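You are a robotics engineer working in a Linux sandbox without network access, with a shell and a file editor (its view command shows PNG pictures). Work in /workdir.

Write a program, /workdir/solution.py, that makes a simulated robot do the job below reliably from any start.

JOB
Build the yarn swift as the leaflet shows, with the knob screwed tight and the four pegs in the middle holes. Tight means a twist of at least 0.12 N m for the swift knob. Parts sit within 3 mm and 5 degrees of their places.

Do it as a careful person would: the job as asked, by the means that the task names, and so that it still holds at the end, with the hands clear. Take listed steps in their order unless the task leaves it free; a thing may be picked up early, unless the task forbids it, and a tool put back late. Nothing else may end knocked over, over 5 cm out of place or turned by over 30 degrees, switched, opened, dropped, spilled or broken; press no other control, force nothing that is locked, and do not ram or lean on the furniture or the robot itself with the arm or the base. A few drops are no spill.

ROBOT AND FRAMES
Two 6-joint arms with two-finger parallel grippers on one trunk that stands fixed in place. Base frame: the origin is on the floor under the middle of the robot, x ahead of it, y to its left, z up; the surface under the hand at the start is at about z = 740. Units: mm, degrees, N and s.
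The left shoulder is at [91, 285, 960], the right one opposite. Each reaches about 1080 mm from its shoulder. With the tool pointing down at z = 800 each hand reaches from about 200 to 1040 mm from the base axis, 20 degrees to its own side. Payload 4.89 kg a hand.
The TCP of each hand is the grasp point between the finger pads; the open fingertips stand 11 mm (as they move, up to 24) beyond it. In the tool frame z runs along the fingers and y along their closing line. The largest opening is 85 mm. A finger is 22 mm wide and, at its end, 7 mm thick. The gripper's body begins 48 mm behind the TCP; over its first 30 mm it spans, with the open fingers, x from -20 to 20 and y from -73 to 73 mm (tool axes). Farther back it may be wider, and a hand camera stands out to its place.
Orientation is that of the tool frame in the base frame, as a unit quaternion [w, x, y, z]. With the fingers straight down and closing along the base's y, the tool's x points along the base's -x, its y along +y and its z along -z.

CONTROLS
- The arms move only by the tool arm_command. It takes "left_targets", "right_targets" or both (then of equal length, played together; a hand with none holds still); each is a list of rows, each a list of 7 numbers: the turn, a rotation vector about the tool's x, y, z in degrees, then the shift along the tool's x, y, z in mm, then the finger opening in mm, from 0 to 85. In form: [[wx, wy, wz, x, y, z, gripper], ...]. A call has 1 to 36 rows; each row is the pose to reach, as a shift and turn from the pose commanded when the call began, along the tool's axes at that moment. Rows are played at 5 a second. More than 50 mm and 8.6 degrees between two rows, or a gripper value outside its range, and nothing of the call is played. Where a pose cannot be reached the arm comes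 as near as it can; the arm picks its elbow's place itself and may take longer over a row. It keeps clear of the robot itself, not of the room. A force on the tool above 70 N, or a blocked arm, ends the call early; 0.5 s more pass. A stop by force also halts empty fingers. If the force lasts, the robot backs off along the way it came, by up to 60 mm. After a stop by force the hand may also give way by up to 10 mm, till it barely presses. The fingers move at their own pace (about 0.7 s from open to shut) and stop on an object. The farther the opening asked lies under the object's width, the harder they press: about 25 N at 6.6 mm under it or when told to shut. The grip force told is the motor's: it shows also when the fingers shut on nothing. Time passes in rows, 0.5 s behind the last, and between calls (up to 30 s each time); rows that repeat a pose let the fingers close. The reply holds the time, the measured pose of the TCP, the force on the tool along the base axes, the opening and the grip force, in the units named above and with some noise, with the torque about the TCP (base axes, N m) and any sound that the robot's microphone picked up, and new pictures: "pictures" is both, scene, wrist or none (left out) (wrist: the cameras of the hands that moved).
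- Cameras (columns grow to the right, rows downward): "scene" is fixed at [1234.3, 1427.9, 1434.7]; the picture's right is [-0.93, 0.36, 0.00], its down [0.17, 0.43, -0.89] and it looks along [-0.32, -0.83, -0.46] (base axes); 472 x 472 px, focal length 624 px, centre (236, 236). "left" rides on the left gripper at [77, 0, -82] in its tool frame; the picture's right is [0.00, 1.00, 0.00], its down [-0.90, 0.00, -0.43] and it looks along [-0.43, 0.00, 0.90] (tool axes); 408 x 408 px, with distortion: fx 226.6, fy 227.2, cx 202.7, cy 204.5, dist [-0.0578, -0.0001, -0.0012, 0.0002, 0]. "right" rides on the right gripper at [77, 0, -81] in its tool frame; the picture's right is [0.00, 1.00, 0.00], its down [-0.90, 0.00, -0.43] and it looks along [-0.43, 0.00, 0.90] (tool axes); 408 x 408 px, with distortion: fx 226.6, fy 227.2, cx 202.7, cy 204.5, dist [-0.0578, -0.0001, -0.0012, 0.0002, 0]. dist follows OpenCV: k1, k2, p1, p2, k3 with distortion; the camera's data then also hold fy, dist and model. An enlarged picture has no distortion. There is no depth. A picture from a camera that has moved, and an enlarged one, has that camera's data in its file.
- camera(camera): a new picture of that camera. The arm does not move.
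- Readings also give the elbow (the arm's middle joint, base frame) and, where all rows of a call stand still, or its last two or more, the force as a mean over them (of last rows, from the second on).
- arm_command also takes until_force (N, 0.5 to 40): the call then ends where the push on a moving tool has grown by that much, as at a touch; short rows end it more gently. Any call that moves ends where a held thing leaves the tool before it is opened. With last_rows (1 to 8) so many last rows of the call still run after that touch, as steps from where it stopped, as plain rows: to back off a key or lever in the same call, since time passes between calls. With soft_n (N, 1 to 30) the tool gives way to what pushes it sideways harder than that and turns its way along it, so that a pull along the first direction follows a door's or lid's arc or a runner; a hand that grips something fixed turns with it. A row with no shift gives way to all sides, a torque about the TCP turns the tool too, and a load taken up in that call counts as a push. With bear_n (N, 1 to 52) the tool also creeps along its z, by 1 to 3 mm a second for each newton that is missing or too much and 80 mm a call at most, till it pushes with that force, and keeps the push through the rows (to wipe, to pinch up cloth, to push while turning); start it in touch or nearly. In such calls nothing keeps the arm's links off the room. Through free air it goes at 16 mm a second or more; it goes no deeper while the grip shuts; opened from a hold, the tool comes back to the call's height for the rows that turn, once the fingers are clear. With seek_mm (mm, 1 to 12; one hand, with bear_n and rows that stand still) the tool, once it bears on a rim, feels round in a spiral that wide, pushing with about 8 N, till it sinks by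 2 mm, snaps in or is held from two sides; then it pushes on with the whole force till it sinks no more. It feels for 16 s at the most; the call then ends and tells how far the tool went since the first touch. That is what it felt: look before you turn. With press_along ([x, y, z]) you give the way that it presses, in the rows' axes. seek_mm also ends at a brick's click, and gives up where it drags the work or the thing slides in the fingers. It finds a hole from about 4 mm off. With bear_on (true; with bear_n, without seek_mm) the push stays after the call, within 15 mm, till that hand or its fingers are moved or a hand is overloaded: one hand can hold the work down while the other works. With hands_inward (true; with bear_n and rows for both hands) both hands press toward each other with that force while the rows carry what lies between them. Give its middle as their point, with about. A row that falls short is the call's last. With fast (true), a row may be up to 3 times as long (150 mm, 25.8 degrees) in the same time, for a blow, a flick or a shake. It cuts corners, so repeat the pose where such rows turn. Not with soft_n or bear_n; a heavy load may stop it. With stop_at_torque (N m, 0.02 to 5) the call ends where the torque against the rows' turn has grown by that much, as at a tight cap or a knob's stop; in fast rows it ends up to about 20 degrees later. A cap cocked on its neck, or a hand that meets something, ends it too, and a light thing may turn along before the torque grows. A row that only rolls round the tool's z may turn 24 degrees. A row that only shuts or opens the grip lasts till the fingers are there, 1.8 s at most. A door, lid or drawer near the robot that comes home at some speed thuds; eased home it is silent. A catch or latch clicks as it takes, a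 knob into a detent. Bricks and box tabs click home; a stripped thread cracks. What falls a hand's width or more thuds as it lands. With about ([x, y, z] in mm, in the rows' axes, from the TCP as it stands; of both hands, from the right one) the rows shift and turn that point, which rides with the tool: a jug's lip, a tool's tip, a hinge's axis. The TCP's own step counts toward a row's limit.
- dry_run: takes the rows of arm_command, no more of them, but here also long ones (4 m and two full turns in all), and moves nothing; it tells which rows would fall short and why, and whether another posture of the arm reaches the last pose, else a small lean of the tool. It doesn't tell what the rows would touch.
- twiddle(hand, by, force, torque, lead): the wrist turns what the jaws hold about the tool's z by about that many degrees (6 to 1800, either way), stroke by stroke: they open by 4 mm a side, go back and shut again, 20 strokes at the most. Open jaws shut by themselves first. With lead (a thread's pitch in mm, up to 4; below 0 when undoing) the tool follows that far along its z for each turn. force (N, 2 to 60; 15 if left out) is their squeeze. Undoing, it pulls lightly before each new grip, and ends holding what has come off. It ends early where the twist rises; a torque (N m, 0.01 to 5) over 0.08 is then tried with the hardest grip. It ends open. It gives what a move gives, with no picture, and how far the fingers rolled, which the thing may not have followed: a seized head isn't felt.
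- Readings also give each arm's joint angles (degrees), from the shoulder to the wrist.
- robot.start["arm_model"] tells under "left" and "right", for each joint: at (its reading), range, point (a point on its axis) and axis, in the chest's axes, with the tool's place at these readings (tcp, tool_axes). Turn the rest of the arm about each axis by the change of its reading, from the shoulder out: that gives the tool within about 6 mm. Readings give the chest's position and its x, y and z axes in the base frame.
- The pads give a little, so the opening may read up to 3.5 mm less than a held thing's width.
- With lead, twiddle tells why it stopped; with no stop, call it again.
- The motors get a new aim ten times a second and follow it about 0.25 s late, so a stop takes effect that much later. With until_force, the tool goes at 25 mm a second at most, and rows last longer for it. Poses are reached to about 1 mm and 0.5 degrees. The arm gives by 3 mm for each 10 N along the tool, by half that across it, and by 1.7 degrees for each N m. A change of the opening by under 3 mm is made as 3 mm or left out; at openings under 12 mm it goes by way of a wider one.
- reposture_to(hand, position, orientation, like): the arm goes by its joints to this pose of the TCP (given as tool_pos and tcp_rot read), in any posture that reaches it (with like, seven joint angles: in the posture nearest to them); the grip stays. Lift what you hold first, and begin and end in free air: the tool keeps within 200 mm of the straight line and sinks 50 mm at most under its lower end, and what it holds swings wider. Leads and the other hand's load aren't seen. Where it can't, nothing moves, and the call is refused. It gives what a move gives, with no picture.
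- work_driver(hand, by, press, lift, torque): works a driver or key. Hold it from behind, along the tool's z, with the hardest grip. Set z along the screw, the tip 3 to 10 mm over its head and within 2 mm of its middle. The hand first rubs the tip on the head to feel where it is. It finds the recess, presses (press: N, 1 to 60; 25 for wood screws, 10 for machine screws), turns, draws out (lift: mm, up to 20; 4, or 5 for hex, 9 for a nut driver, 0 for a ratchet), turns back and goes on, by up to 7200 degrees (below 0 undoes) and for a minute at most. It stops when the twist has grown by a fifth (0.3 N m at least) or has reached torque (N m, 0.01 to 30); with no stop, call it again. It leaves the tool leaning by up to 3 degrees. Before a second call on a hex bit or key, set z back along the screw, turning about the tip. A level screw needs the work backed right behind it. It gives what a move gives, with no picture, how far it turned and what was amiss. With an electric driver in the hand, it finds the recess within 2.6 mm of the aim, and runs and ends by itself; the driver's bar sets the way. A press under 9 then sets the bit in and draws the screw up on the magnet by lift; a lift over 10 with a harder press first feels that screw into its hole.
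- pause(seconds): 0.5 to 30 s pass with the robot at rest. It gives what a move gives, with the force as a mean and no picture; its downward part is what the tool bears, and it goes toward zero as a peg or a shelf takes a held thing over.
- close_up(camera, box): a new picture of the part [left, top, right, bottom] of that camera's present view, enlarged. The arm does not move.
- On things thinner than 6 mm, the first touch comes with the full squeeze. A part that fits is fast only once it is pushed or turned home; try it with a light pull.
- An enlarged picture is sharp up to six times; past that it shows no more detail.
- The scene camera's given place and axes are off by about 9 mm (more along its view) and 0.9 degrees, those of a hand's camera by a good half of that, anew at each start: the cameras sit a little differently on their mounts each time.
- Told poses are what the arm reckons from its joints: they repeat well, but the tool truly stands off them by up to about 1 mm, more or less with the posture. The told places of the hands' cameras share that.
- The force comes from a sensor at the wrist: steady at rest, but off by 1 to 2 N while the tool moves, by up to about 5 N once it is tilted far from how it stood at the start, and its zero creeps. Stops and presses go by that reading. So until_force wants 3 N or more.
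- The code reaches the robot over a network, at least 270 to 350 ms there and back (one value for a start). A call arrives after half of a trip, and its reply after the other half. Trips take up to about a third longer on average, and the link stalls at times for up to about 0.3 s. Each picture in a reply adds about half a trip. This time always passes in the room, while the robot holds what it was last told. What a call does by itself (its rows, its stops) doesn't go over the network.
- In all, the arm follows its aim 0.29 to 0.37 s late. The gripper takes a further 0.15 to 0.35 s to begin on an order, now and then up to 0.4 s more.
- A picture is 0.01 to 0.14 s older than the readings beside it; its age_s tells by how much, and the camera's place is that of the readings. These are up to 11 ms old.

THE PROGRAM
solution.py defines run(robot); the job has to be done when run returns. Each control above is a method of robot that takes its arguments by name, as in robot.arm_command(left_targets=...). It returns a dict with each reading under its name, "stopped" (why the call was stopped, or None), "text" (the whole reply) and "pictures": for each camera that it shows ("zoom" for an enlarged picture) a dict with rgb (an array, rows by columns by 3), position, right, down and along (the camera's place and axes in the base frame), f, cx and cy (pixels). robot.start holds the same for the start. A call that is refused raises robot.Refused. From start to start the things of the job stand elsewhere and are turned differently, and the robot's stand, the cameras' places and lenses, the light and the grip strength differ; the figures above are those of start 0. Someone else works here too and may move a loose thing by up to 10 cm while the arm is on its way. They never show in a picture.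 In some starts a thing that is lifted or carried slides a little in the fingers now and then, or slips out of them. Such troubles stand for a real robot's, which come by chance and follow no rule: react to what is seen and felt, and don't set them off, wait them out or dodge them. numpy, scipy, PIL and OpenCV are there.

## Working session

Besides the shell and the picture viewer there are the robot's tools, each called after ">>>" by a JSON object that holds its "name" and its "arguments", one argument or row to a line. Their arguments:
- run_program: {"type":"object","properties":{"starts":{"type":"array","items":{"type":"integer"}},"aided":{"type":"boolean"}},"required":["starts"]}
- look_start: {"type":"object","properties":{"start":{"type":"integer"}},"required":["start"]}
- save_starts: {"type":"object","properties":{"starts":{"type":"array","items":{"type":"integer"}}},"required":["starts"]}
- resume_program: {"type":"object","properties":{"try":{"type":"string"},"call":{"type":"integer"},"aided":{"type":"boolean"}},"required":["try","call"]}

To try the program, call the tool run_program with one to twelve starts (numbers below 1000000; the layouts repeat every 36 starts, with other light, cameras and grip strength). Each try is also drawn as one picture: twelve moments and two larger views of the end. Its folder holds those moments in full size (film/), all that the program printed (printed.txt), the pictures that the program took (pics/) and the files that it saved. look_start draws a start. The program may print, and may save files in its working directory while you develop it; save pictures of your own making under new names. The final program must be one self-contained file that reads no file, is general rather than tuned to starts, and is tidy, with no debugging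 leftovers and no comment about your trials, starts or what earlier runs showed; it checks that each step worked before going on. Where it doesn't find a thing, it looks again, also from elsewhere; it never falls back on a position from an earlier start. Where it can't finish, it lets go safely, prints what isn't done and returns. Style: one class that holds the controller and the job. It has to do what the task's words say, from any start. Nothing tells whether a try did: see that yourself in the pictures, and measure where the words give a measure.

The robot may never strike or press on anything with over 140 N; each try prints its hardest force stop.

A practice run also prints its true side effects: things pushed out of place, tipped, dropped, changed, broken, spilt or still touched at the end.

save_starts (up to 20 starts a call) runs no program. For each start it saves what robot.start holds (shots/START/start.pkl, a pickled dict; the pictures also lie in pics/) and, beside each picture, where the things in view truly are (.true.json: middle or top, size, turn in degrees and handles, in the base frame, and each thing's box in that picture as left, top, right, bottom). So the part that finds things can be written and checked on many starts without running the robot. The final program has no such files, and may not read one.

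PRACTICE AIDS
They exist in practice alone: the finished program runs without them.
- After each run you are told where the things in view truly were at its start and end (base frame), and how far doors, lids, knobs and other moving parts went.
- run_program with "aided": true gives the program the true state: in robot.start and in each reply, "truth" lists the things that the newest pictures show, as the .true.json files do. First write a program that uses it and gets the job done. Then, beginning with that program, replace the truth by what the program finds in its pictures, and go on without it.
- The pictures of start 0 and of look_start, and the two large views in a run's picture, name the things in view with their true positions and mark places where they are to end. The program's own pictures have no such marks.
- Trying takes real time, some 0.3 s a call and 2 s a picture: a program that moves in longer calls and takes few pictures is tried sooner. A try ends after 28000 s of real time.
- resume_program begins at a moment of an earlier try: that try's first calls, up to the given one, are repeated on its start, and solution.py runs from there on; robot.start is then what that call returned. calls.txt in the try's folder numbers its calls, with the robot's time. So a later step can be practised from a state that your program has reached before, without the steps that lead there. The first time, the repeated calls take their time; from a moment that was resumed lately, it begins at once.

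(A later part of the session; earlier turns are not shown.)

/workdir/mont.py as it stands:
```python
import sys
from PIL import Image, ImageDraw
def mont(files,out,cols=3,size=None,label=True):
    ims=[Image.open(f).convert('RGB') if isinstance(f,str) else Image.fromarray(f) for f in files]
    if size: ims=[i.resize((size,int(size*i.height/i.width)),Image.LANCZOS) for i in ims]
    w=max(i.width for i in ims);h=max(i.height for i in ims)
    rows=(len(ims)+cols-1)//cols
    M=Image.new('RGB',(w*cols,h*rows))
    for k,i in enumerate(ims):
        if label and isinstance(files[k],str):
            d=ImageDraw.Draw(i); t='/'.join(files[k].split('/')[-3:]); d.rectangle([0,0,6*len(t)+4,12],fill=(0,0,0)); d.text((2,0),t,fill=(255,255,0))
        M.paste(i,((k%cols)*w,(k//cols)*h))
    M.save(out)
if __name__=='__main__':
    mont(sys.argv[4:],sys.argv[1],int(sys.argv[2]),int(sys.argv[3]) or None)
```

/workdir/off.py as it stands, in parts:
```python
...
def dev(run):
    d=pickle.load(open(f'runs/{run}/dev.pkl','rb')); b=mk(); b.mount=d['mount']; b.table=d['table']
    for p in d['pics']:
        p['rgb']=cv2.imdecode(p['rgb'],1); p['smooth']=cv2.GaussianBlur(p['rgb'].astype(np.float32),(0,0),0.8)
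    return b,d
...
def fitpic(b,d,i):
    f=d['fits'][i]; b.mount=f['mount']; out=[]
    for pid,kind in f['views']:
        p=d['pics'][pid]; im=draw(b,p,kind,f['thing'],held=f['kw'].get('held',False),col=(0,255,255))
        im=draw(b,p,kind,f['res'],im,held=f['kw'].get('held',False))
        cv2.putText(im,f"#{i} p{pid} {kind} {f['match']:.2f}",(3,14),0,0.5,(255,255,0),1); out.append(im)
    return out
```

```bash
cd /workdir && sed -n 480,1000p src/d_job.py
```

```text
        kind = self.held.kind
        seat = self.table + self.SEAT[kind]
        down = [float(x) for x in -self.pose()[1][2]]
        for force, feel in ((4, 0), (8, 0), (8, 3), (8, 2)):
            if feel:
                self.command(np.zeros((8, 6)), bear_n=6, seek_mm=feel, press_along=down)
            if self.in_hand().p[2] > seat + 2:
                self.lift(seat - 3 - self.in_hand().p[2], pace=2.5, until_force=force)
            if self.in_hand().p[2] < seat + (4 if kind != 'bush' else 10):
                break
        if self.in_hand().p[2] > seat + (12 if kind != 'upper arm' else 7):
            raise RuntimeError(f'the {kind} does not go down the spindle')
        self.note_swift(self.release().p)

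    def height_on_spindle(self, kind):
        """From over the spindle: how far the bush, collar or knob stands over its seat; inf if it is not there."""
        _, width, height = self.SIZE[kind]
        self.set_fingers(60)
        pic = self.look()
        if not self.check_spindle(pic):
            raise RuntimeError('the spindle cannot be made out')
        seat = self.thing(kind, self.base.p + self.SEAT[kind] * UP)
        close = self.enlarge(pic, seat.p + height * UP, width / 2 + 12)
        seen = self.fit([(close, kind)], seat, (0.2, 0.2, 8, 0, 0, 0), 8)
        return seen.p[2] - seat.p[2] if seen.match > 0.5 and seen.p[2] > seat.p[2] - 6 else np.inf

    def along_arms(self):
        """The ways the hand can face so that its camera sees holes on both sides."""
        if 'upper arm' not in self.built:
            return [(0, yaw) for yaw in range(0, 360, 15)]
        return [(0, self.bearing(self.built['upper arm'].R[:, 0]) + yaw) for yaw in range(0, 360, 90)]

    def go_over_spindle(self, height):
        offers = [(0, self.base.p + height * UP, (yaw, 0, 0)) for _, yaw in self.along_arms()]
        choice = self.best_pose(offers, 60, self.obstacles(), 0)
        if not choice:
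            raise RuntimeError('the hand cannot get over the spindle')
        self.travel(*choice)

    def fit_disc(self, kind, again):
        """Steps 2 and 5: the bush or the collar goes on the spindle."""
        off = np.inf
        if again and not self.held:
            self.find_swift()
        if kind == 'bush':
            self.make_room()
        if again and not self.held:
            self.go_over_spindle(140)
            off = self.height_on_spindle(kind)
        if off > 3.5:
            if not self.held:
                self.fetch_disc(kind)
            self.line_up(self.along_arms)
            self.slide_on()
            self.loose[kind] = self.thing(kind, self.base.p)
            if self.height_on_spindle(kind) > 3.5:
                raise RuntimeError(f'the {kind} is not on its seat')
        self.note_built(kind)

    def note_built(self, kind, R=np.eye(3)):
        self.loose.pop(kind, None)
        self.built[kind] = self.thing(kind, self.base.p + self.SEAT[kind] * UP, R)

    def cross_costs(self, centre, yaws, mate=None):
        """For each yaw of the hand: how awkward it is to lay the first arm so, and its mate across it."""
        points = self.beside_the_cross()
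        pickup = mate and self.best_arm_hold(mate, [34], [0], (30, 35), points)
        laying, costs = {}, []
        for yaw in {(yaw + turn) % 360 for yaw in yaws for turn in (0, 90, 270)}:
            arm = self.thing('lower arm', centre + self.SEAT['lower arm'] * UP, self.turned(yaw))
            laying[yaw] = self.awkwardness(*self.arm_hold(arm, -1, 34, 0, 33), 46, points, 80)
        for yaw in yaws:
            arm = self.thing('lower arm', centre + self.SEAT['lower arm'] * UP, self.turned(yaw))
            local = (points - arm.p) @ arm.R
            room = min(self.box_distance(local, ((-190, 190), (-16, 16), (-30, 130))),
                       self.box_distance(local, ((-16, 16), (-190, 190), (-30, 130))))
            cost = max(30 - room, 0) + 3 * max(12 - room, 0) + min(laying[(yaw + turn) % 360] for turn in (90, 270))
            if mate:
                cost += 2 * max(25 - self.arm_distance(arm, mate), 0)
            if pickup:
                cost += 2 * max(22 - self.clearance(*pickup[:2], 46, self.cloud(arm)), 0)
            costs.append(laying[yaw] + cost)
        return costs

    def arm_ways(self):
        """The ways the hand may face with an arm. The first arm leaves room for the cross and its mate."""
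        if 'lower arm' in self.built:
            return [(0, self.bearing(self.built['lower arm'].R[:, 1]) + yaw) for yaw in (0, 180)]
        yaws = range(0, 360, 5)
        return list(zip(self.cross_costs(self.base.p, yaws, self.loose.get('upper arm')), yaws))

    def arm_is_on(self, kind):
        """Looks, from two sides if need be, whether the arm lies on its seat, and notes it if so."""
        for pic in itertools.islice(self.overviews(self.base), 2):
            arms = [arm for arm in self.arms_on_seat(pic) if self.apart(arm, self.base) < 10]
            if kind == 'lower arm' and arms:
                self.note_swift(arms[0].p)
                self.note_built(kind, self.turned(self.bearing(arms[0].R[:, 0])))
                return True
            if len(arms) == 2 and self.apart(*arms) < 4 and abs(arms[0].R[:, 0] @ arms[1].R[:, 0]) < 0.06:
                self.note_built(kind, self.turned(90) @ self.built['lower arm'].R)
                self.note_arm(arms[0])
                return True
        return False

    def fit_arm(self, kind, again):
        """Steps 3 and 4: the arm with its notch up, then the other one crosswise into it."""
        if self.held and self.held.kind != kind:
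            self.put_back()
        if again and not self.held:
            self.find_swift()
            if self.arm_is_on(kind):
                return
        if kind == 'lower arm':
            self.make_room()
        if not self.held:
            self.fetch_arm(kind)
        self.line_up(self.arm_ways)
        self.slide_on()
        if not self.arm_is_on(kind):
            self.loose[kind] = self.thing(kind, self.base.p)
            raise RuntimeError(f'the {kind} is not on its seat')

    def start_knob(self):
        """Turns the knob on to its thread, tries it with a light pull, and only then lets go."""
        pan = self.pan(self.base.p)
        self.line_up(lambda: [way for way in self.along_arms() if 58 < (way[1] - pan) % 360 < 160])
        self.lift(-14, pace=1, until_force=4)
        turns = [[*-8 * k * self.held.R[:, 2], 0, 0, 0] for k in range(1, 27)]
        self.command(turns, bear_n=4, about=[float(x) for x in self.held.p])
        if not self.lift(6, pace=0.7, until_force=3):
            raise RuntimeError('the knob has not caught its thread')
        self.loose['knob'] = self.release()

    def screw_knob(self, again):
        """Step 6: the knob is started on the thread and turned till it is tight."""
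        off = np.inf
        if again and not self.held:
            self.find_swift()
            self.go_over_spindle(155)
            off = self.height_on_spindle('knob')
        if off > 9:
            if not self.held:
                self.fetch_disc('knob')
            self.start_knob()
            self.go_over_spindle(155)
            off = self.height_on_spindle('knob')
            if off > 9:
                raise RuntimeError('the knob is not on its thread')
        knob = self.thing('knob', self.base.p + (self.SEAT['knob'] + max(off, 0)) * UP)
        self.set_fingers(48)
        self.take(knob, knob.p + (7.5 + self.fingertip(32)) * UP, self.attitude() * [1, 0, 0])
        self.held, stopped = None, None
        for _ in range(5):
            self.reading = self.robot.twiddle(hand='left', by=1800, lead=self.PITCH, torque=self.TIGHT)
            self.opening, stopped = self.gap(), self.reading['stopped']
            if stopped:
                break
        self.lift(45, pace=20)
        self.find_swift()
        self.go_over_spindle(155)
        if 'torque asked' not in (stopped or '') or self.height_on_spindle('knob') > 4.5:
            raise RuntimeError('the knob is not screwed tight')
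        self.note_built('knob')

    # ------------------------------------------------------------------ step 7: the pegs

    def peg_lean(self, hole):
        """The least lean, camera underneath, with which the hand can stand a peg in this hole."""
        ball, points = hole + self.SHOULDER * UP, self.obstacles()
        for lean in (0, -8, -16, -24, -30, -36):
            offers = [(0, ball - 6 * self.axes((yaw, 0, lean))[:, 2], (yaw, 0, lean)) for yaw in range(0, 360, 15)]
            choice = self.best_pose(offers, 33, points, 75)
            if choice and self.clearance(*choice, 33, points) > 8:
                return lean
        raise RuntimeError('a peg hole is out of reach')

    def fetch_peg(self, lean):
        """Takes a peg by its ball and draws it out of the board."""
        last = self.thing('peg', np.mean([peg.p for peg in self.pegs], 0)) if self.pegs else None
        for pic in self.overviews(last, 360):
            pegs = sorted(self.take_stock(pic), key=lambda peg: self.apart(peg, self.base))
            if pegs:
                break
        else:
            self.pegs, self.loose['peg'] = [], self.thing('peg', self.base.p)
            raise RuntimeError('no peg is left in the board')
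        for peg in pegs:
            offers = [(0, peg.p - 6 * self.axes((yaw, 0, lean))[:, 2], (yaw, 0, lean)) for yaw in range(0, 360, 10)]
            choice = self.best_pose(offers, 38, self.obstacles(peg), 60)
            if choice:
                break
        else:
            raise RuntimeError('the hand cannot get at a peg')
        p, attitude = choice
        self.set_fingers(38)
        self.travel(p + 45 * UP, attitude)
        close = self.enlarge(self.look(), peg.p - 35 * UP, 50)
        near = self.fit([(close, 'seated peg')], peg, (5, 5, 0.3, 1, 1, 0), 10)
        if near.match < 0.6:    # it may stand on its tip, beside its hole
            near = self.fit([(close, 'seated peg')], peg, (8, 8, 12, 2, 2, 0), 15)
        if near.match < 0.6:
            raise RuntimeError('the peg is no longer where it was')
        self.take(near, p + near.p - peg.p, attitude)
        self.pegs = [other for other in self.pegs if other is not peg]
        if self.lift(24, pace=4, until_force=10):
            raise RuntimeError('the peg does not come out of its board')

    def measure_fallen(self, thing, first):
        """A fallen part, seen in a first close-up, measured from another side too; None if the two disagree."""
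        middle, across = self.middle(thing), self.bearing(thing.R[:, 2]) + 90
        asides = [middle + 90 * self.heading(across + turn) for turn in (0, 180)]
        for aside in sorted(asides, key=lambda aside: -np.linalg.norm(aside - first['position'])):
            pic = self.look_down(aside, max(290, middle[2] - self.table + 240))
            second = self.past_known_things(self.enlarge(pic, middle, 95 if thing.kind == 'peg' else 45), thing.p[2])
            if thing.kind == 'peg':
                both = self.range_peg([first, second], thing)
            else:
                views = [(pic, 'fallen ' + thing.kind) for pic in (first, second)]
                both = self.fit(views, thing, (15, 15, 15, 8, 8, 0), 15)
            if both.match > 0.62 and both.worth > (200 * self.showing(both) if thing.kind == 'peg' else 60):
                self.loose[thing.kind] = self.pointing(thing.kind, both.p, -both.R[:, 2])
                return self.loose[thing.kind]
        return None

    def find_fallen_peg(self):
        """A peg that is neither in the board nor in the swift, or None."""
        for pic in self.overviews(self.loose.pop('peg'), 330):
            self.take_stock(pic)
            for peg in self.spot_fallen_pegs(pic)[:3]:
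                close = self.past_known_things(self.enlarge(pic, self.middle(peg), 85), peg.p[2])
                peg = self.fit_fallen_peg(close, peg, thorough=True)
                if peg.match > 0.7:
                    peg = self.measure_fallen(peg, close)
                    if peg:
                        return peg
                    break
            if len(self.pegs) + len(self.seated) >= 4:
                break
        return None

    def side_hold(self, thing, station, side, angle, turn=0):
        """The pose of the hand on a fallen part, at a station of its axis and at an angle to that.

        The part sits as deep between the pads as the surface under it allows.
        """
        width, point = self.SIZE[thing.kind][1], thing.p + station * thing.R[:, 2]
        attitude = np.array([self.bearing(-thing.R[:, 2]) + 90 + 90 * side + turn, 0, side * (self.tilt(thing) - angle)])
        lowest = (thing.p + self.corners(self.box(thing.kind)) @ thing.R.T)[:, 2].min()
        lean = np.radians(attitude[2])
        inset = min(width / 2 - 1, point[2] - lowest - 1, 10) / (abs(np.sin(lean)) + np.cos(lean))
        on_pad = [(inset - 11) * np.sign(round(lean, 1)), 0, self.fingertip(width) - inset]
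        return point - self.axes(attitude) @ on_pad, attitude

    def best_side_hold(self, thing, manners, points):
        """The best of manners (cost, station, side, angle); a part on end can be taken from all sides."""
        gap, offers = self.SIZE[thing.kind][1] + 14, []
        for (cost, *manner), turn in itertools.product(manners, [0] if 8 < self.tilt(thing) < 172 else range(0, 360, 20)):
            p, attitude = self.side_hold(thing, *manner, turn)
            if -46 < attitude[2] < 56 and all(self.clearance(p + k * UP, attitude, gap, points) > 3 for k in (12, 27)):
                offers.append((cost, p, attitude, manner[0]))
        return self.best_pose(offers, gap, points, 45)

    def take_from_side(self, thing, hold):
        p, attitude, station = hold
        self.set_fingers(self.SIZE[thing.kind][1] + 14)
        self.travel(p + 45 * UP, attitude)
        pic = self.past_known_things(self.look(), thing.p[2])
        near = self.fit([(pic, 'peg' if thing.kind == 'peg' else 'fallen ' + thing.kind)], thing, (2, 2, 2, 1, 1, 0), 8)
        if near.match < 0.45:
            raise RuntimeError(f'the {thing.kind} is no longer where it was')
        self.take(near, p + near.p - thing.p + station * (near.R - thing.R)[:, 2], attitude)
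        self.draw_out()

    def open_mat(self, thing):
        """Middles of bare patches of the mat that are well in reach, the nearest to a thing first."""
        found = []
        for turn in (130, 230):
            ground = self.ground(self.look_down(self.base.p + 180 * self.heading(self.pan(self.base.p) + turn)))
            spots = ground.grid[::8, ::8].reshape(-1, 3)
            far = np.linalg.norm((spots - self.shoulder)[:, :2], axis=1)
            room = self.depth_in(ground, ground.bare)(spots)
            found += list(spots[(room > (70 if thing.kind == 'peg' else 50)) & (far > 480) & (far < 900)])
        return sorted(found, key=lambda spot: np.linalg.norm(spot - thing.p))[:100]

    def set_aside(self, spots, handy=lambda place: True):
        """Sets the load down at a handy one of these spots: a peg lying, other parts as upright as the hand can."""
        kind, upright = self.held.kind, self.carrying(UP, 0)[1][2]
        leans = [(upright + tilt + 180) % 360 - 180 for tilt in (0, 90, -90, 180) if tilt % 180 or kind != 'peg']
        lean = min(leans, key=lambda lean: max(-45 - lean, lean - 55, 0))
        body = self.held.p + self.corners(self.box(kind)) @ self.held.R.T
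        for spot, yaw in itertools.product(spots, range(0, 360, 30)):
            attitude = np.array([yaw, 0, np.clip(lean, -42, 52)])
            R = self.axes(attitude)
            p = spot - np.r_[(R @ body.mean(0))[:2], (body @ R[2]).min()]
            if self.awkwardness(p, attitude, self.gap() + 14, self.obstacles(), 45) < 5:
                if handy(self.thing(kind, p + R @ self.held.p, R @ self.held.R)):
                    self.put_down(p, attitude)
                    return
        raise RuntimeError(f'there is no room to set the {kind} down')

    def pushes(self, thing, body, on_table):
        """Offers for pushing this piece of a thing toward more room: (cost, start, attitude, end)."""
        others, own = self.obstacles(thing), self.cloud(thing)
        centre = np.r_[body.mean(0)[:2], body[:, 2].min()]
        beside = others[(others[:, 2] > centre[2] + 3) & (others[:, 2] < centre[2] + 130), :2]
        for push in map(self.heading, range(0, 360, 20)):
            start, end = centre - (((centre - body) @ push).max() + 14) * push, centre + 25 * push
            rooms = [np.linalg.norm(beside - (centre + k * push)[:2], axis=1).min(initial=70) for k in (0, 20, 50)]
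            if rooms[1] < rooms[0] - 2 or on_table(centre + 50 * push) <= min(on_table(centre), 60):
                continue
            for attitude in itertools.product(range(0, 360, 30), [0], (0, 20, 40, -20)):
                R = self.axes(attitude)
                tips = (3 + 11 * abs(R[2, 0])) * UP - self.fingertip(0) * R[:, 2]
                way = [start + 25 * UP, start + 12 * UP, *np.linspace(start, end, 4)]
                if self.clearance(start + tips, attitude, 0, own) > 0:
                    if all(self.clearance(q + tips, attitude, 0, others) > 2 for q in way):
                        cost = 200 + abs(attitude[2]) / 5 + rooms[0] - 2 * rooms[2] - 15 * abs(R[:, 1] @ push)
                        yield cost, start + tips, attitude, end + tips

    def nudge(self, thing):
        """Pushes a part that the fingers cannot get round toward more room, with their shut tips."""
        ground = self.ground(self.look_down(thing.p))
        on_table = self.depth_in(ground, ground.bare | ground.covered)
        x, y, z = self.box(thing.kind)
        pieces = [(x, y, z)]
        if thing.kind == 'peg':
            pieces = [(x, y, (top - 16, top)) for top in (8, -50, -105)]
        elif thing.kind in self.ARMS:
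            pieces = [((end - 20, end + 20), y, z) for end in (-170, 170)]
        offers = [offer for piece in pieces
                  for offer in self.pushes(thing, thing.p + self.corners(piece) @ thing.R.T, on_table)]
        choice = self.best_pose(offers, 0, self.obstacles(thing), 45)
        if not choice:
            raise RuntimeError(f'the hand cannot get at the {thing.kind}')
        p, attitude, end = choice
        self.set_fingers(0)
        self.travel(p + 45 * UP, attitude)
        if self.move(p, attitude, pace=5, until_force=4):
            self.lift(2)
        self.move(self.pose()[0] + end - p, pace=3, until_force=6)
        self.lift(45, pace=6, until_force=10)

    def right_disc(self, disc):
        """Turns a fallen bush, collar or knob upright, or by a quarter turn at least if it lies on its head."""
        station = self.SIZE[disc.kind][2] / 2 + 6 * (disc.kind == 'knob' and self.tilt(disc) < 135)
        manners = [(100 * ((angle + 40 + 5 * side) // 90) + abs(angle - self.tilt(disc)) / 5 + 3 * (side < 0),
                    station, side, angle) for side in (1, -1) for angle in range(0, 181, 10)]
        flipped = self.pointing(disc.kind, 2 * self.middle(disc) - disc.p, disc.R[:, 2])
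        for limit, lying in itertools.product((100, np.inf), [disc] if disc.kind == 'knob' else [disc, flipped]):
            hold = self.best_side_hold(lying, [way for way in manners if way[0] < limit], self.obstacles(disc))
            if hold:
                spots = self.open_mat(disc)
                self.take_from_side(lying, hold)
                self.set_aside(spots, lambda place: self.tilt(place) < 20 or self.best_side_hold(
                    place, [(0, station, 1, self.tilt(place) - 50)], self.obstacles()))
                return
        self.nudge(disc)

    def fetch_fallen_peg(self, lean):
        """Takes a fallen peg by its ball so that the hand can stand it up; lays it handier first if need be."""
        by_ball = [(angle / 5, 0, 1, angle) for angle in (0, 10, 20, 30, 40, 45, 50) if angle >= -lean]
        for _ in range(3):
            peg = self.find_fallen_peg()
            if not peg:
                return
            points = self.obstacles(peg)
            hold = self.best_side_hold(peg, by_ball, points)
            if hold:
                self.take_from_side(peg, hold)
                return
            manners = [(abs(station + 50) / 10 + abs(angle - 90) / 5, station, side, angle) for station, side, angle
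                       in itertools.product((0, -30, -50, -70, -90), (1, -1), (90, 70, 110, 50, 130))]
            hold = self.best_side_hold(peg, manners, points)
            if hold:
                spots = self.open_mat(peg)
                self.take_from_side(peg, hold)
                self.set_aside(spots, lambda place: self.best_side_hold(place, by_ball, points))
            else:
                self.nudge(peg)

    def check_peg(self, pic):
        """Measures how the peg hangs in the fingers, for it may have slid or swung. False if it is not made out."""
        def trial(peg, slide=0, roll=0, pitch=0):
            turn = Rotation.from_euler('xy', [roll, pitch], degrees=True).as_matrix()
            guess = self.thing('peg', peg.p - slide * UP, peg.R @ turn)
            return self.fit([(pic, 'peg')], guess, (0.5, 0.3, 2, 2, 2, 0), 0, held=True)

        peg = trial(self.in_hand())
        for change, span in (('roll', 24), ('slide', 14), ('pitch', 30)) * 2:
            if peg.match < 0.8:
                peg = max((trial(peg, **{change: by}) for by in range(-span, span + 1, 2)), key=lambda peg: peg.worth)
        sure = peg.match > 0.55 and peg.worth > 30
        if sure:
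            self.note_in_hand(peg)
        return sure

    def aim_peg(self, hole):
        """Measures the peg's tip and the hole in one close-up from just over it. Returns the hand's yaw."""
        for _ in range(4):
            ball = self.hole(*hole) + self.SHOULDER * UP
            offers = [(0, *self.carrying(ball, yaw)) for yaw in range(0, 360, 10)]
            choice = self.best_pose(offers, 33, self.obstacles(), 45)
            if not choice:
                self.put_back()
                raise RuntimeError('the hand cannot get over the peg hole')
            p, attitude = choice
            self.travel(p + 42 * UP + 10 * self.heading(attitude[0]), attitude)
            pic = self.look()
            if not self.check_peg(pic) or self.tilt(self.in_hand()) > 3:
                continue
            arm = max(self.fit_built_arms(pic), key=lambda arm: arm.pieces + 2 * (arm.kind == hole[0]))
            if arm.pieces >= 2:
                self.note_arm(arm)
                close = self.enlarge(pic, self.hole(*hole) + 12 * UP, 52)
                peg = self.fit([(pic, 'peg'), (close, 'peg')], self.in_hand(), (0, 0, 2, 2, 3, 0), 5, held=True)
                arm = self.fit([(close, 'arm')], self.built[hole[0]], (1, 1, 0.3, 0, 0, 0.7), 5)
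                if peg.match > 0.5 and arm.pieces:
                    self.note_in_hand(peg)
                    self.note_arm(arm)
                    return attitude[0]
            self.find_swift()
        raise RuntimeError('the peg and its hole cannot be made out')

    def peg_stands(self, pic, hole):
        """Looks whether a peg stands fully in the hole, and notes it if so."""
        goal = self.thing('peg', self.hole(*hole) + self.SHOULDER * UP)
        close = self.enlarge(pic, goal.p - 40 * UP, 60)
        peg = self.fit([(close, 'seated peg')], goal, (3, 3, 3, 2, 2, 0), 8)
        foot = peg.p - self.SHOULDER * peg.R[:, 2]
        if peg.match > 0.6 and np.linalg.norm(foot - self.hole(*hole)) < 6 and peg.R[2, 2] > 0.995:
            self.seated[hole] = goal
        return hole in self.seated

    def fit_peg(self, count, again):
        """Step 7, till so many pegs stand in middle holes."""
        if again and not self.held:
            self.find_swift()
            for pic in itertools.islice(self.overviews(self.base), 2):
                for hole in self.empty_holes():
                    self.peg_stands(pic, hole)
        if len(self.seated) >= count:
            self.loose.pop('peg', None)
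            return
        hole = max(self.empty_holes(), key=lambda hole: np.linalg.norm(self.hole(*hole) - self.shoulder))
        if not self.held and 'peg' in self.loose:
            self.fetch_fallen_peg(self.peg_lean(self.hole(*hole)))
        if not self.held:
            self.fetch_peg(self.peg_lean(self.hole(*hole)))
        yaw = self.aim_peg(hole)
        mouth = self.hole(*hole)
        for aside in (0, 2.5, -2.5):
            self.settle(*self.carrying(mouth + (self.TIP + 4) * UP + aside * self.heading(yaw), yaw))
            if not self.lift(-29, pace=2, until_force=4):
                raise RuntimeError('the peg has missed the arm')
            if 7 < self.in_hand().p[2] - mouth[2] - self.SHOULDER < 13:
                self.lift(-14, pace=1.5, until_force=8)
            if self.in_hand().p[2] - mouth[2] - self.SHOULDER < 7:
                break
            self.lift(4)
        else:
            raise RuntimeError('the peg does not go into its hole')
        self.release(50)
        if not self.peg_stands(self.look(), hole):
            self.loose['peg'] = self.thing('peg', np.r_[mouth[:2], self.table])
            raise RuntimeError('the peg does not stand in its hole')

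    def empty_holes(self):
        return [hole for hole in itertools.product(self.ARMS, (1, -1)) if hole not in self.seated]

    # ------------------------------------------------------------------ the job

    def attempt(self, name, step):
        """Runs a step, and again after trouble. True once it has worked."""
        self.bumps = []
        for count in range(self.TRIES):
            try:
                if count:
                    self.draw_back()
                if count % 3 == 2:
                    self.put_back()
                step(count > 0)
                print(f'done: {name}')
                return True
            except (RuntimeError, self.robot.Refused) as trouble:
                print(f'{name}: {trouble}')
        return False

    def draw_back(self):
        """Rises clear of whatever the hand was at."""
        if not self.held and self.gap() < 10:
            self.set_fingers(30)
        height = self.table + (130 if not self.held or self.held.kind != 'peg' else 215) - self.pose()[0][2]
        if height > 0:
            self.lift(height, pace=4, until_force=10)

    def build(self):
        steps = [('finding the parts', lambda again: self.get_bearings()),
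                 ('bush on the spindle', partial(self.fit_disc, 'bush')),
                 ('lower arm on the spindle', partial(self.fit_arm, 'lower arm')),
                 ('upper arm crosswise', partial(self.fit_arm, 'upper arm')),
                 ('collar on the spindle', partial(self.fit_disc, 'collar')),
                 ('knob screwed tight', self.screw_knob)]
        steps += [(f'peg {count} in a middle hole', partial(self.fit_peg, count)) for count in range(1, 5)]
        while steps and self.attempt(*steps[0]):
            steps.pop(0)
        self.attempt('hands clear', self.withdraw)
        print('not done: ' + '; '.join(name for name, _ in steps) if steps else 'The swift is built.')

    def withdraw(self, again):
        """Puts back what the hand still holds, or failing that sets it down, and takes the hand away."""
        self.draw_back()
        if self.held and again:
            self.lift(self.table - self.pose()[0][2], pace=4, until_force=4)
            self.release()
        self.put_back()
        self.look_down(self.sweep()[0])
```

```bash
cd /workdir && cat ctx.sh lg.sh off.py; grep -n '=====\|!!!!!\|FAULT' runs/040_start75/dev.txt | cut -c1-170; ls runs/040_start75
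```

```text
#!/bin/bash
# ctx.sh run pattern before after [nth]
grep -h -m${5:-1} -B$3 -A$4 "$2" runs/$1/dev.txt | sed -e 's/  */ /g' -e "s/{'until_force': \([0-9]*\)}/uf\1/" -e 's/, /,/g' -e 's/<st\b//' -e 's/<attempt//g' | cut -c1-${W:-180}
#!/bin/bash
# lg.sh run from to
awk -v a=${2:-0} -v b=${3:-99999} '$1>=a && $1<=b' runs/$1/dev.txt | sed -e 's/  */ /g' -e "s/{'until_force': \([0-9]*\)}/uf\1/" -e 's/, /,/g' | cut -c1-${W:-200}
"""offline harness: a builder without robot"""
import pickle,json,sys
exec(open('final.py').read())
from mont import mont
def mk(s=0):
    st=pickle.load(open(f'shots/{s}/start.pkl','rb'))
    return SwiftBuilder(Record(start=st))
def things(s):
    out={}
    for c in('scene','left','right'):
        for t in json.load(open(f'shots/{s}/pics/000_{c}.true.json'))['things']:
            out[(t['name'],tuple(t['centre']))]=t
    return list(out.values())
def dev(run):
    d=pickle.load(open(f'runs/{run}/dev.pkl','rb')); b=mk(); b.mount=d['mount']; b.table=d['table']
    for p in d['pics']:
        p['rgb']=cv2.imdecode(p['rgb'],1); p['smooth']=cv2.GaussianBlur(p['rgb'].astype(np.float32),(0,0),0.8)
    return b,d
def draw(b,pic,kind,t,im=None,held=False,k=1,col=(255,0,255)):
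    im=cv2.resize(pic['rgb'],None,fx=k,fy=k,interpolation=cv2.INTER_CUBIC) if im is None else im
    for _,uv,_ in b.outline(pic,kind,t.p,t.R,held=held):
        for u,v in ((uv+.5)*k-.5).round().astype(int):
            if 0<=v<im.shape[0] and 0<=u<im.shape[1]: im[v,u]=col
    return im
def fitpic(b,d,i):
    f=d['fits'][i]; b.mount=f['mount']; out=[]
    for pid,kind in f['views']:
        p=d['pics'][pid]; im=draw(b,p,kind,f['thing'],held=f['kw'].get('held',False),col=(0,255,255))
        im=draw(b,p,kind,f['res'],im,held=f['kw'].get('held',False))
        cv2.putText(im,f"#{i} p{pid} {kind} {f['match']:.2f}",(3,14),0,0.5,(255,255,0),1); out.append(im)
    return out
1:   0.0 ===== finding the parts
18:  61.1 ===== bush on the spindle
39:  99.9 FAULT drop bush [841. 234. 824.]
42: 104.7 !!!!! RuntimeError('the bush has left the fingers')
54: 124.6 ===== lower arm on the spindle
66: 156.8 FAULT drop upper arm [996. 397. 801.]
69: 161.4 !!!!! RuntimeError('the upper arm has left the fingers')
113: 274.6 ===== upper arm crosswise
141: 343.9 ===== collar on the spindle
153: 369.7 FAULT drop collar [566. 134. 790.]
156: 374.4 !!!!! RuntimeError('the collar has left the fingers')
197: 445.0 ===== knob screwed tight
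211: 479.5 FAULT drop knob [832. 258. 850.]
214: 484.1 !!!!! RuntimeError('the knob has left the fingers')
271: 726.1 ===== peg 1 in a middle hole
289: 765.3 FAULT drop peg [969. 273. 932.]
299: 781.6 !!!!! RuntimeError('the peg has left the fingers')
313: 807.7 ===== peg 2 in a middle hole
336: 856.7 !!!!! RuntimeError('the peg does not stand in its hole')
377:1012.0 !!!!! RuntimeError('the fingers met something beside the peg')
415:1164.7 !!!!! RuntimeError('the peg is no longer where it was')
442:1287.5 !!!!! RuntimeError('the hand cannot get at the peg')
467:1393.9 !!!!! RuntimeError('the hand cannot get at the peg')
499:1523.6 !!!!! RuntimeError('the peg is no longer where it was')
534:1656.0 !!!!! RuntimeError('the peg is no longer where it was')
562:1773.1 !!!!! RuntimeError('the hand cannot get at the peg')
563:1773.1 ===== hands clear
calls.txt
dev.pkl
dev.txt
film
film.png
pics
printed.txt
solution.py
```

```bash
cd /workdir && grep -n '=====\|!!!!!\|FAULT' runs/040_start76/dev.txt | cut -c1-170
```

```text
1:   0.0 ===== finding the parts
16:  43.0 !!!!! RuntimeError('the views of the base do not agree')
33: 101.5 ===== bush on the spindle
47: 127.3 FAULT drop bush [763. 213. 828.]
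50: 131.8 !!!!! RuntimeError('the bush has left the fingers')
91: 199.4 ===== lower arm on the spindle
105: 235.0 FAULT drop upper arm [1017.  441.  796.]
108: 239.5 !!!!! RuntimeError('the upper arm has left the fingers')
148: 336.9 !!!!! RuntimeError('the lower arm has left the fingers')
180: 416.0 ===== upper arm crosswise
213: 495.4 ===== collar on the spindle
244: 546.7 ===== knob screwed tight
297: 784.9 ===== peg 1 in a middle hole
308: 816.0 FAULT drop peg [ 792.  171. 1004.]
311: 820.5 !!!!! RuntimeError('the peg has left the fingers')
381:1014.8 ===== peg 2 in a middle hole
407:1068.2 !!!!! RuntimeError('the peg does not stand in its hole')
432:1141.8 !!!!! RuntimeError('the arm was stopped: stopped in row 3 (left hand): the arm was blocked (forearm on something outside); the commanded pose is now the measur
460:1223.0 !!!!! RuntimeError('the arm was stopped: stopped in row 3 (left hand): the arm was blocked (forearm on something outside); the commanded pose is now the measur
488:1305.0 !!!!! RuntimeError('the arm was stopped: stopped in row 3 (left hand): the arm was blocked (forearm on something outside); the commanded pose is now the measur
517:1393.8 !!!!! RuntimeError('the arm was stopped: stopped in row 3 (left hand): the arm was blocked (forearm on something outside); the commanded pose is now the measur
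546:1477.0 !!!!! RuntimeError('the arm was stopped: stopped in row 3 (left hand): the arm was blocked (forearm on something outside); the commanded pose is now the measur
574:1560.7 !!!!! RuntimeError('the arm was stopped: stopped in row 3 (left hand): the arm was blocked (forearm on something outside); the commanded pose is now the measur
602:1643.0 !!!!! RuntimeError('the arm was stopped: stopped in row 3 (left hand): the arm was blocked (forearm on something outside); the commanded pose is now the measur
603:1643.0 ===== hands clear
```

```bash
cd /workdir && W=190 ./lg.sh 040_start75 750 860; echo; W=190 ./lg.sh 040_start76 1014 1142
```

```text
 751.5 cmd fetch_peg<fit_peg<build [667.1,113.2,895.8] [110. -0. -16.] g 18.0 F [-1.8,0.3,-0.5] uf10 load [666.5 114.8 890.2] 
 753.8 cmd travel<aim_peg<fit_peg [666.9,113.1,1015.3] [110. 0. -16.] g 18.0 F [-1.1,-0.3,-0.6] load [ 666.3 114.7 1009.7] 
 757.6 cmd travel<aim_peg<fit_peg [974.5,279.6,959.5] [ 50. 0. -16.] g 18.0 F [-1.1,-0.3,-0.7] load [975.6 280.9 953.9] 
 757.6 check_peg 93 True 26 m0.92 [ 0.5 -0.1 1.2] [2.6 0.1 0. ]
 757.6 fit#336 fit_built_arms [(93,'arm')] m0.92 n1 [839.8 234.2 787.2] d [-0.3 -0.3 -0.1] [ 0. 0. -0.2]
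 757.6 fit#337 fit_built_arms [(93,'arm')] m1.00 n3 [840. 234.7 787. ] d [-0.6 -0.1 -0.3] [ 0. 0. -0.1]
 757.6 fit#338 aim_peg [(93,'peg'),(94,'peg')] m0.88 n2 [976.1 280.8 955.1] d [-0. 0. -0.] [ 0. -0.2 -0. ]
 757.6 fit#339 aim_peg [(94,'arm')] m1.00 n3 [840.1 234.5 787.1] d [-0. 0.2 -0.2] [0. 0. 0.1]
 762.2 cmd settle<fit_peg<build [968.2,273.1,935.0] [ 50. 3. -16.] g 18.0 F [-0.4,-0.5,-0.8] load [969.6 274.4 930.6] 
 765.3 FAULT drop peg [969. 273. 932.]
 767.4 cmd settle<fit_peg<build [967.9,272.0,936.0] [ 50. 2. -16.] g 15.2 F [-0.2,-0.4,0.0] load [969.3 273.3 931.6] 
 769.2 cmd fit_peg<build<run [967.5,271.9,933.9] [ 50. 2. -16.] g 15.2 F [0.0,-0.6,1.3] uf4 TOUCH load [968.9 273.2 929.5] 
 770.8 cmd fit_peg<build<run [967.6,271.7,937.1] [ 50. 2. -16.] g 15.2 F [-0.3,-0.6,-0.5] load [969. 273. 932.7] 
 772.5 cmd settle<fit_peg<build [969.7,275.0,935.7] [ 50. 3. -17.] g 15.2 F [-0.4,-0.6,-0.4] load [971.1 276.3 931.3] 
 774.2 cmd settle<fit_peg<build [969.3,274.3,935.0] [ 50. 3. -16.] g 14.7 F [-0.5,0.3,0.3] load [970.7 275.6 930.6] 
 775.9 cmd fit_peg<build<run [968.9,274.0,934.3] [ 50. 3. -16.] g 14.7 F [-0.5,-0.2,1.5] uf4 TOUCH load [970.3 275.3 929.9] 
 777.6 cmd fit_peg<build<run [968.9,274.0,937.4] [ 50. 3. -16.] g 14.7 F [-0.5,-0.4,-0.6] load [970.3 275.3 933. ] 
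 781.6 pause [966.4,271.6,937.8] 0.0 None []
 781.6 cmd settle<fit_peg<build [966.4,271.6,937.8] [ 50. 2. -16.] g 0.0 F [-0.5,-0.6,3.6] 
 781.6 !!!!! RuntimeError('the peg has left the fingers')
 784.6 cmd set_fingers<draw_back<build [966.0,271.0,938.6] [ 50. 2. -16.] g 29.9 F [-0.6,-0.3,-0.8] 
 789.4 cmd travel<look_down<overviews [766.7,317.5,1012.2] [131. 0. 25.] g 29.9 F [0.1,-0.7,-0.7] 
 791.9 cmd set_fingers<look_down<overviews [767.0,317.0,1012.1] [131. 0. 25.] g 85.1 F [-0.1,-0.4,-1.0] 
 794.8 cmd travel<look_down<overviews [767.1,317.2,1014.4] [131. 0. 25.] g 85.1 F [0.1,-0.7,-1.5] 
 794.8 fit#344 peg_stands [(97,'seated peg')] m0.38 n0 [782.2 362.7 912.1] d [-9. 2.9 1.3] [3.6 2.4 0. ]
 794.8 fit#345 peg_stands [(98,'seated peg')] m0.22 n0 [881.2 107.9 909.1] d [-6.7 0.3 -1.7] [-0.3 1.5 0. ]
 794.8 fit#346 peg_stands [(99,'seated peg')] m0.20 n0 [715.7 192.3 909.8] d [ 2.2 6.9 -1. ] [ 1.6 -1.4 0. ]
 794.8 fit#347 peg_stands [(100,'seated peg')] m0.98 n1 [965.7 283.5 909.6] d [ 0.1 1.5 -1.2] [-0.2 0.4 0. ]
 803.4 cmd travel<look_down<overviews [756.8,220.6,1033.1] [-32. -0. 25.] g 85.1 F [-1.6,0.9,0.3] 
 807.7 cmd travel<look_down<overviews [750.6,157.0,1045.0] [-139. 0. 25.] g 85.1 F [-0.2,0.0,-1.1] 
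 807.7 fit#348 peg_stands [(102,'seated peg')] m0.17 n0 [783. 361.2 911.8] d [-8.3 1.5 1. ] [1.1 1.8 0. ]
 807.7 fit#349 peg_stands [(103,'seated peg')] m0.18 n0 [883.3 108. 908.9] d [-4.6 0.3 -1.9] [1.5 2.9 0. ]
 807.7 fit#350 peg_stands [(104,'seated peg')] m0.25 n0 [716.9 177. 911.7] d [ 3.4 -8.4 0.8] [-2.9 -0.1 0. ]
 807.7 ===== peg 2 in a middle hole
 815.5 cmd travel<look_down<overviews [631.1,145.4,1013.2] [22. -0. 25.] g 85.1 F [-1.0,1.0,1.2] 
 819.4 cmd travel<look_down<overviews [564.5,138.7,995.0] [112. 0. 25.] g 85.1 F [-0.1,-0.3,-0.3] 
 822.9 cmd set_fingers<fetch_peg<fit_peg [564.5,138.7,994.9] [112. 0. 25.] g 38.1 F [-0.3,-0.4,-0.2] 
 825.6 cmd travel<fetch_peg<fit_peg [650.5,52.1,918.1] [110. -0. -8.] g 38.1 F [-1.2,0.6,0.6] 
 825.6 fit#357 fetch_peg [(107,'seated peg')] m0.91 n1 [651.2 52.4 866.1] d [ 0.7 -0.3 -0.5] [-0.1 0.2 -0. ]
 828.6 cmd settle<take<take [651.8,51.8,918.0] [110. 0. -8.] g 38.1 F [-1.1,0.4,0.2] 
 832.2 cmd take<take<fetch_peg [652.3,51.7,871.8] [110. 0. -8.] g 38.1 F [-1.0,0.2,0.1] uf5 
 834.6 cmd set_fingers<take<take [652.2,51.7,871.9] [110. 0. -8.] g 18.0 F [-0.9,0.2,0.3] 
 837.7 cmd fetch_peg<fit_peg<build [651.5,51.4,895.9] [110. 0. -8.] g 18.0 F [-0.9,-0.1,-0.7] uf10 load [651.1 52.4 890.1] 
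 839.0 cmd travel<aim_peg<fit_peg [651.0,51.1,926.0] [110. -0. -8.] g 18.0 F [-1.3,0.2,-0.4] load [650.6 52.1 920.2] 
 842.2 cmd travel<aim_peg<fit_peg [892.4,115.9,958.6] [60. -0. -8.] g 18.0 F [-0.9,-0.1,-0.4] load [892.9 116.8 952.8] 
 842.2 check_peg 108 True 41 m0.85 [-0. 0.2 -8.8] [-0.5 2.3 -0. ]
 842.2 fit#399 fit_built_arms [(108,'arm')] m1.00 n6 [839.6 234.4 786.6] d [ 0.6 -0.3 -0.8] [0. 0. 0.2]
 842.2 fit#400 fit_built_arms [(108,'arm')] m1.00 n2 [840. 233.7 787.2] d [-0.4 0.2 -0.2] [0. 0. 0.3]
 842.2 fit#401 aim_peg [(108,'peg'),(109,'peg')] m0.72 n2 [892.9 117. 944.3] d [-0. 0. 0.3] [ 0.2 -0.5 -0. ]
 842.2 fit#402 aim_peg [(109,'arm')] m1.00 n3 [839.6 234.3 787.1] d [-0.1 0. -0.2] [ 0. 0. -0.]
 846.9 cmd settle<fit_peg<build [888.4,107.6,945.2] [60. -1. -6.] g 18.0 F [-0.4,0.1,-0.1] load [888.8 108.2 930.9] 
 848.6 cmd settle<fit_peg<build [887.7,107.5,945.3] [60. -0. -6.] g 18.0 F [-0.5,0.5,-0.2] load [887.9 108.1 931. ] 
 852.3 cmd fit_peg<build<run [887.4,107.3,927.6] [60. -0. -6.] g 18.0 F [-0.6,0.0,1.3] uf4 TOUCH load [887.7 107.8 913.3] 
 854.4 cmd set_fingers<release<fit_peg [887.2,107.4,926.4] [60. -0. -6.] g 32.3 F [-0.7,-0.4,-0.4] ['heard: thud']
 856.7 cmd release<fit_peg<build [887.7,107.3,976.1] [60. -0. -6.] g 32.3 F [-0.7,-0.4,-0.9] 
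 856.7 fit#403 peg_stands [(111,'seated peg')] m0.35 n0 [891.8 112.7 913.6] d [3.7 4.3 2.8] [ 2.6 -1.4 0. ]
 856.7 !!!!! RuntimeError('the peg does not stand in its hole')

1014.8 cmd release<fit_peg<build [1008.0,198.7,967.2] [ 40. 1. -41.] g 32.8 F [1.6,-0.7,-0.9] 
1014.8 fit#695 peg_stands [(134,'seated peg')] m0.94 n1 [1024.1 211.5 907.1] d [ 3.4 2.2 -2.5] [-0.7 1.7 0. ]
1014.8 ===== peg 2 in a middle hole
1021.0 cmd travel<look_down<overviews [528.4,165.9,994.6] [113. 0. 25.] g 32.8 F [1.9,-0.2,0.4] 
1023.4 cmd set_fingers<look_down<overviews [528.4,165.9,994.6] [113. 0. 25.] g 85.1 F [2.1,-0.1,0.3] 
1026.4 cmd set_fingers<fetch_peg<fit_peg [528.4,165.9,994.6] [113. 0. 25.] g 38.4 F [1.9,-0.1,0.2] 
1029.0 cmd travel<fetch_peg<fit_peg [615.2,81.8,916.1] [110. 0. -8.] g 38.4 F [0.4,-0.6,-0.2] 
1029.0 fit#702 fetch_peg [(137,'seated peg')] m0.98 n1 [615.1 82.9 865.1] d [-0.2 0.6 -0.3] [-0.3 0.1 0. ]
1031.7 cmd settle<take<take [615.2,81.8,916.2] [110. -0. -8.] g 38.4 F [0.4,-1.0,-0.4] 
1035.3 cmd take<take<fetch_peg [615.4,82.1,870.8] [110. 0. -8.] g 38.4 F [0.6,-0.7,-0.1] uf5 
1037.5 cmd set_fingers<take<take [615.3,82.1,870.9] [110. 0. -8.] g 17.9 F [0.4,-0.9,0.1] 
1040.5 cmd fetch_peg<fit_peg<build [615.4,82.0,894.9] [110. 0. -8.] g 17.9 F [0.5,-1.0,-0.8] uf10 load [615.1 82.7 889.1] 
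1046.0 cmd travel<aim_peg<fit_peg [615.5,81.6,1014.6] [110. 0. -8.] g 17.9 F [0.2,-1.2,-1.2] load [ 615.2 82.3 1008.8] 
1047.4 cmd travel<aim_peg<fit_peg [573.0,108.5,1015.3] [110. 0. -8.] g 17.9 F [0.9,-1.0,-0.6] load [ 572.7 109.2 1009.5] 
1051.0 cmd travel<aim_peg<fit_peg [861.0,85.6,956.7] [20. 1. -8.] g 17.9 F [0.2,-0.2,-0.4] load [861.8 85.9 950.9] 
1052.8 cmd travel<aim_peg<fit_peg [906.9,66.0,958.5] [20. -0. -8.] g 17.9 F [0.0,-0.2,-0.8] load [907.7 66.3 952.7] 
1052.8 check_peg 138 True 1 m0.85 [ 0.1 0. -0.8] [ 0.8 -0.2 0. ]
1052.8 fit#704 fit_built_arms [(138,'arm')] m0.98 n5 [885.6 197. 785.7] d [-0.1 0.6 -0.4] [0. 0. 0.]
1052.8 fit#705 fit_built_arms [(138,'arm')] m0.90 n4 [885.6 196.9 785.3] d [ 0.6 0.2 -0.9] [ 0. 0. -0.3]
1052.8 fit#706 aim_peg [(138,'peg'),(139,'peg')] m0.74 n2 [907.8 66.3 951.9] d [ 0. -0. 0.] [-0.1 -1.3 0. ]
1052.8 fit#707 aim_peg [(139,'arm')] m1.00 n3 [885.7 197. 785.9] d [ 0. -0.1 -0.2] [ 0. 0. -0.1]
1055.8 cmd settle<fit_peg<build [896.0,61.7,936.0] [21. 1. -9.] g 17.9 F [0.6,-0.8,-0.3] load [897. 62.1 929.5] 
1057.3 cmd settle<fit_peg<build [897.5,62.2,935.9] [ 20. 1. -10.] g 17.9 F [0.4,0.0,-0.4] load [898.5 62.7 929.4] 
1060.0 cmd fit_peg<build<run [897.3,61.7,926.5] [ 20. 1. -10.] g 17.9 F [0.0,-0.5,1.6] uf4 TOUCH load [898.3 62.2 920. ] 
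1063.2 cmd fit_peg<build<run [896.6,62.7,921.7] [ 20. 1. -10.] g 17.9 F [-0.1,0.3,6.2] uf8 TOUCH load [897.7 63.2 915.2] 
1066.0 cmd set_fingers<release<fit_peg [896.9,62.7,921.5] [ 20. 1. -10.] g 32.8 F [-0.1,-1.1,-0.3] 
1068.2 cmd release<fit_peg<build [897.5,62.8,967.8] [ 20. 1. -10.] g 32.8 F [0.3,-0.2,-0.7] 
1068.2 fit#708 peg_stands [(141,'seated peg')] m0.25 n0 [905.5 57. 913.7] d [ 7.8 -5.5 4.1] [-1.7 -3.3 0. ]
1068.2 !!!!! RuntimeError('the peg does not stand in its hole')
1074.6 cmd travel<look_down<overviews [816.2,283.4,1013.2] [129. -0. 25.] g 32.8 F [1.1,-1.6,1.0] 
1077.2 cmd set_fingers<look_down<overviews [815.9,283.1,1012.7] [129. -0. 25.] g 84.8 F [0.9,-1.1,0.5] 
1079.9 cmd travel<look_down<overviews [817.4,283.4,1013.8] [129. -0. 25.] g 84.8 F [0.2,-0.3,-0.1] 
1079.9 fit#713 peg_stands [(144,'seated peg')] m0.31 n0 [880. 325.9 910.4] d [ 4.4 -5.6 0.8] [-3.1 -1.1 0. ]
1079.9 fit#714 peg_stands [(145,'seated peg')] m0.17 n0 [900.1 68.4 904.2] d [ 2.1 5.9 -5.4] [0.9 0.2 0. ]
1079.9 fit#715 peg_stands [(146,'seated peg')] m0.19 n0 [749.9 186.1 911. ] d [-2.4 0.4 1.4] [-0.2 0.1 0. ]
1083.6 cmd travel<look_down<overviews [767.8,293.0,1013.5] [129. -0. 25.] g 84.8 F [0.5,-0.7,0.2] 
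1088.8 cmd travel<look_down<overviews [757.0,202.1,1031.2] [-34. -0. 25.] g 84.8 F [0.7,-0.7,-0.6] 
1092.5 cmd travel<look_down<overviews [750.1,141.6,1043.8] [-141. -0. 25.] g 84.8 F [0.9,-0.3,-0.5] 
1094.3 cmd travel<look_down<overviews [795.2,123.6,1041.8] [-141. -0. 25.] g 84.8 F [-0.1,-0.9,-0.9] 
1094.3 fit#716 peg_stands [(148,'seated peg')] m0.25 n0 [874.3 336.6 912.8] d [-1.4 5.1 3.1] [ 3.3 -0.3 0. ]
1094.3 fit#717 peg_stands [(149,'seated peg')] m0.36 n0 [900.6 60.8 907.8] d [ 2.6 -1.6 -1.9] [ 0.8 -1.3 0. ]
1094.3 fit#718 peg_stands [(150,'seated peg')] m0.21 n0 [748.9 178.2 909.8] d [-3.4 -7.5 0.2] [-1.3 2. 0. ]
1098.6 cmd travel<look_down<overviews [702.5,161.7,1043.0] [-141. 0. 25.] g 84.8 F [0.9,-0.8,0.0] 
1103.8 cmd travel<look_down<overviews [733.5,173.9,993.1] [21. 0. 25.] g 84.8 F [1.1,-0.7,0.2] 
1107.3 cmd travel<look_down<overviews [752.5,181.4,962.9] [120. -0. 25.] g 84.8 F [1.4,-0.3,1.1] 
1109.5 cmd travel<look_down<overviews [846.2,149.5,962.6] [120. -0. 25.] g 84.8 F [0.2,-0.6,0.1] 
1117.9 cmd travel<look_down<measure_fallen [812.9,40.5,924.2] [113. 0. 25.] g 84.8 F [1.1,-0.1,1.0] 
1126.4 cmd set_fingers<take_from_side<fetch_fallen_peg [813.0,40.6,924.2] [113. 0. 25.] g 32.8 F [1.2,-0.1,0.6] 
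1128.8 cmd travel<take_from_side<fetch_fallen_peg [723.0,85.8,924.2] [113. 0. 25.] g 32.8 F [1.3,-1.0,0.6] 
1134.0 cmd travel<take_from_side<fetch_fallen_peg [694.1,74.5,894.8] [-33. -0. 38.] g 32.8 F [1.3,-0.8,-0.4] 
1138.6 cmd travel<take_from_side<fetch_fallen_peg [668.1,64.2,869.7] [-159. 0. 50.] g 32.8 F [1.7,-1.0,0.4] 
1140.4 cmd travel<take_from_side<fetch_fallen_peg [753.3,14.8,869.0] [-159. -0. 50.] g 32.8 F [1.8,-1.0,0.1] 
1141.8 cmd travel<take_from_side<fetch_fallen_peg [754.5,14.1,837.5] [-159. -0. 50.] g 32.8 F [2.2,-1.3,0.0] TOUCH ['the left forearm leant on something,up to 33 N','stops so far: 1','stoppe
1141.8 !!!!! RuntimeError('the arm was stopped: stopped in row 3 (left hand): the arm was blocked (forearm on something outside); the commanded pose is now the measured one')
```

```bash
cd /workdir && export OMP_NUM_THREADS=1 OPENBLAS_NUM_THREADS=1 && cat > t27.py <<'E'
from off import *
b,d=dev('040_start75')
ims=fitpic(b,d,401)+[d['pics'][110]['rgb']]+fitpic(b,d,403)
b,d=dev('040_start76')
ims+=fitpic(b,d,706)+[d['pics'][140]['rgb']]+fitpic(b,d,708)
mont(ims,'tmp/a.png',4)
E
python3 t27.py
```

```text
(no output)
```

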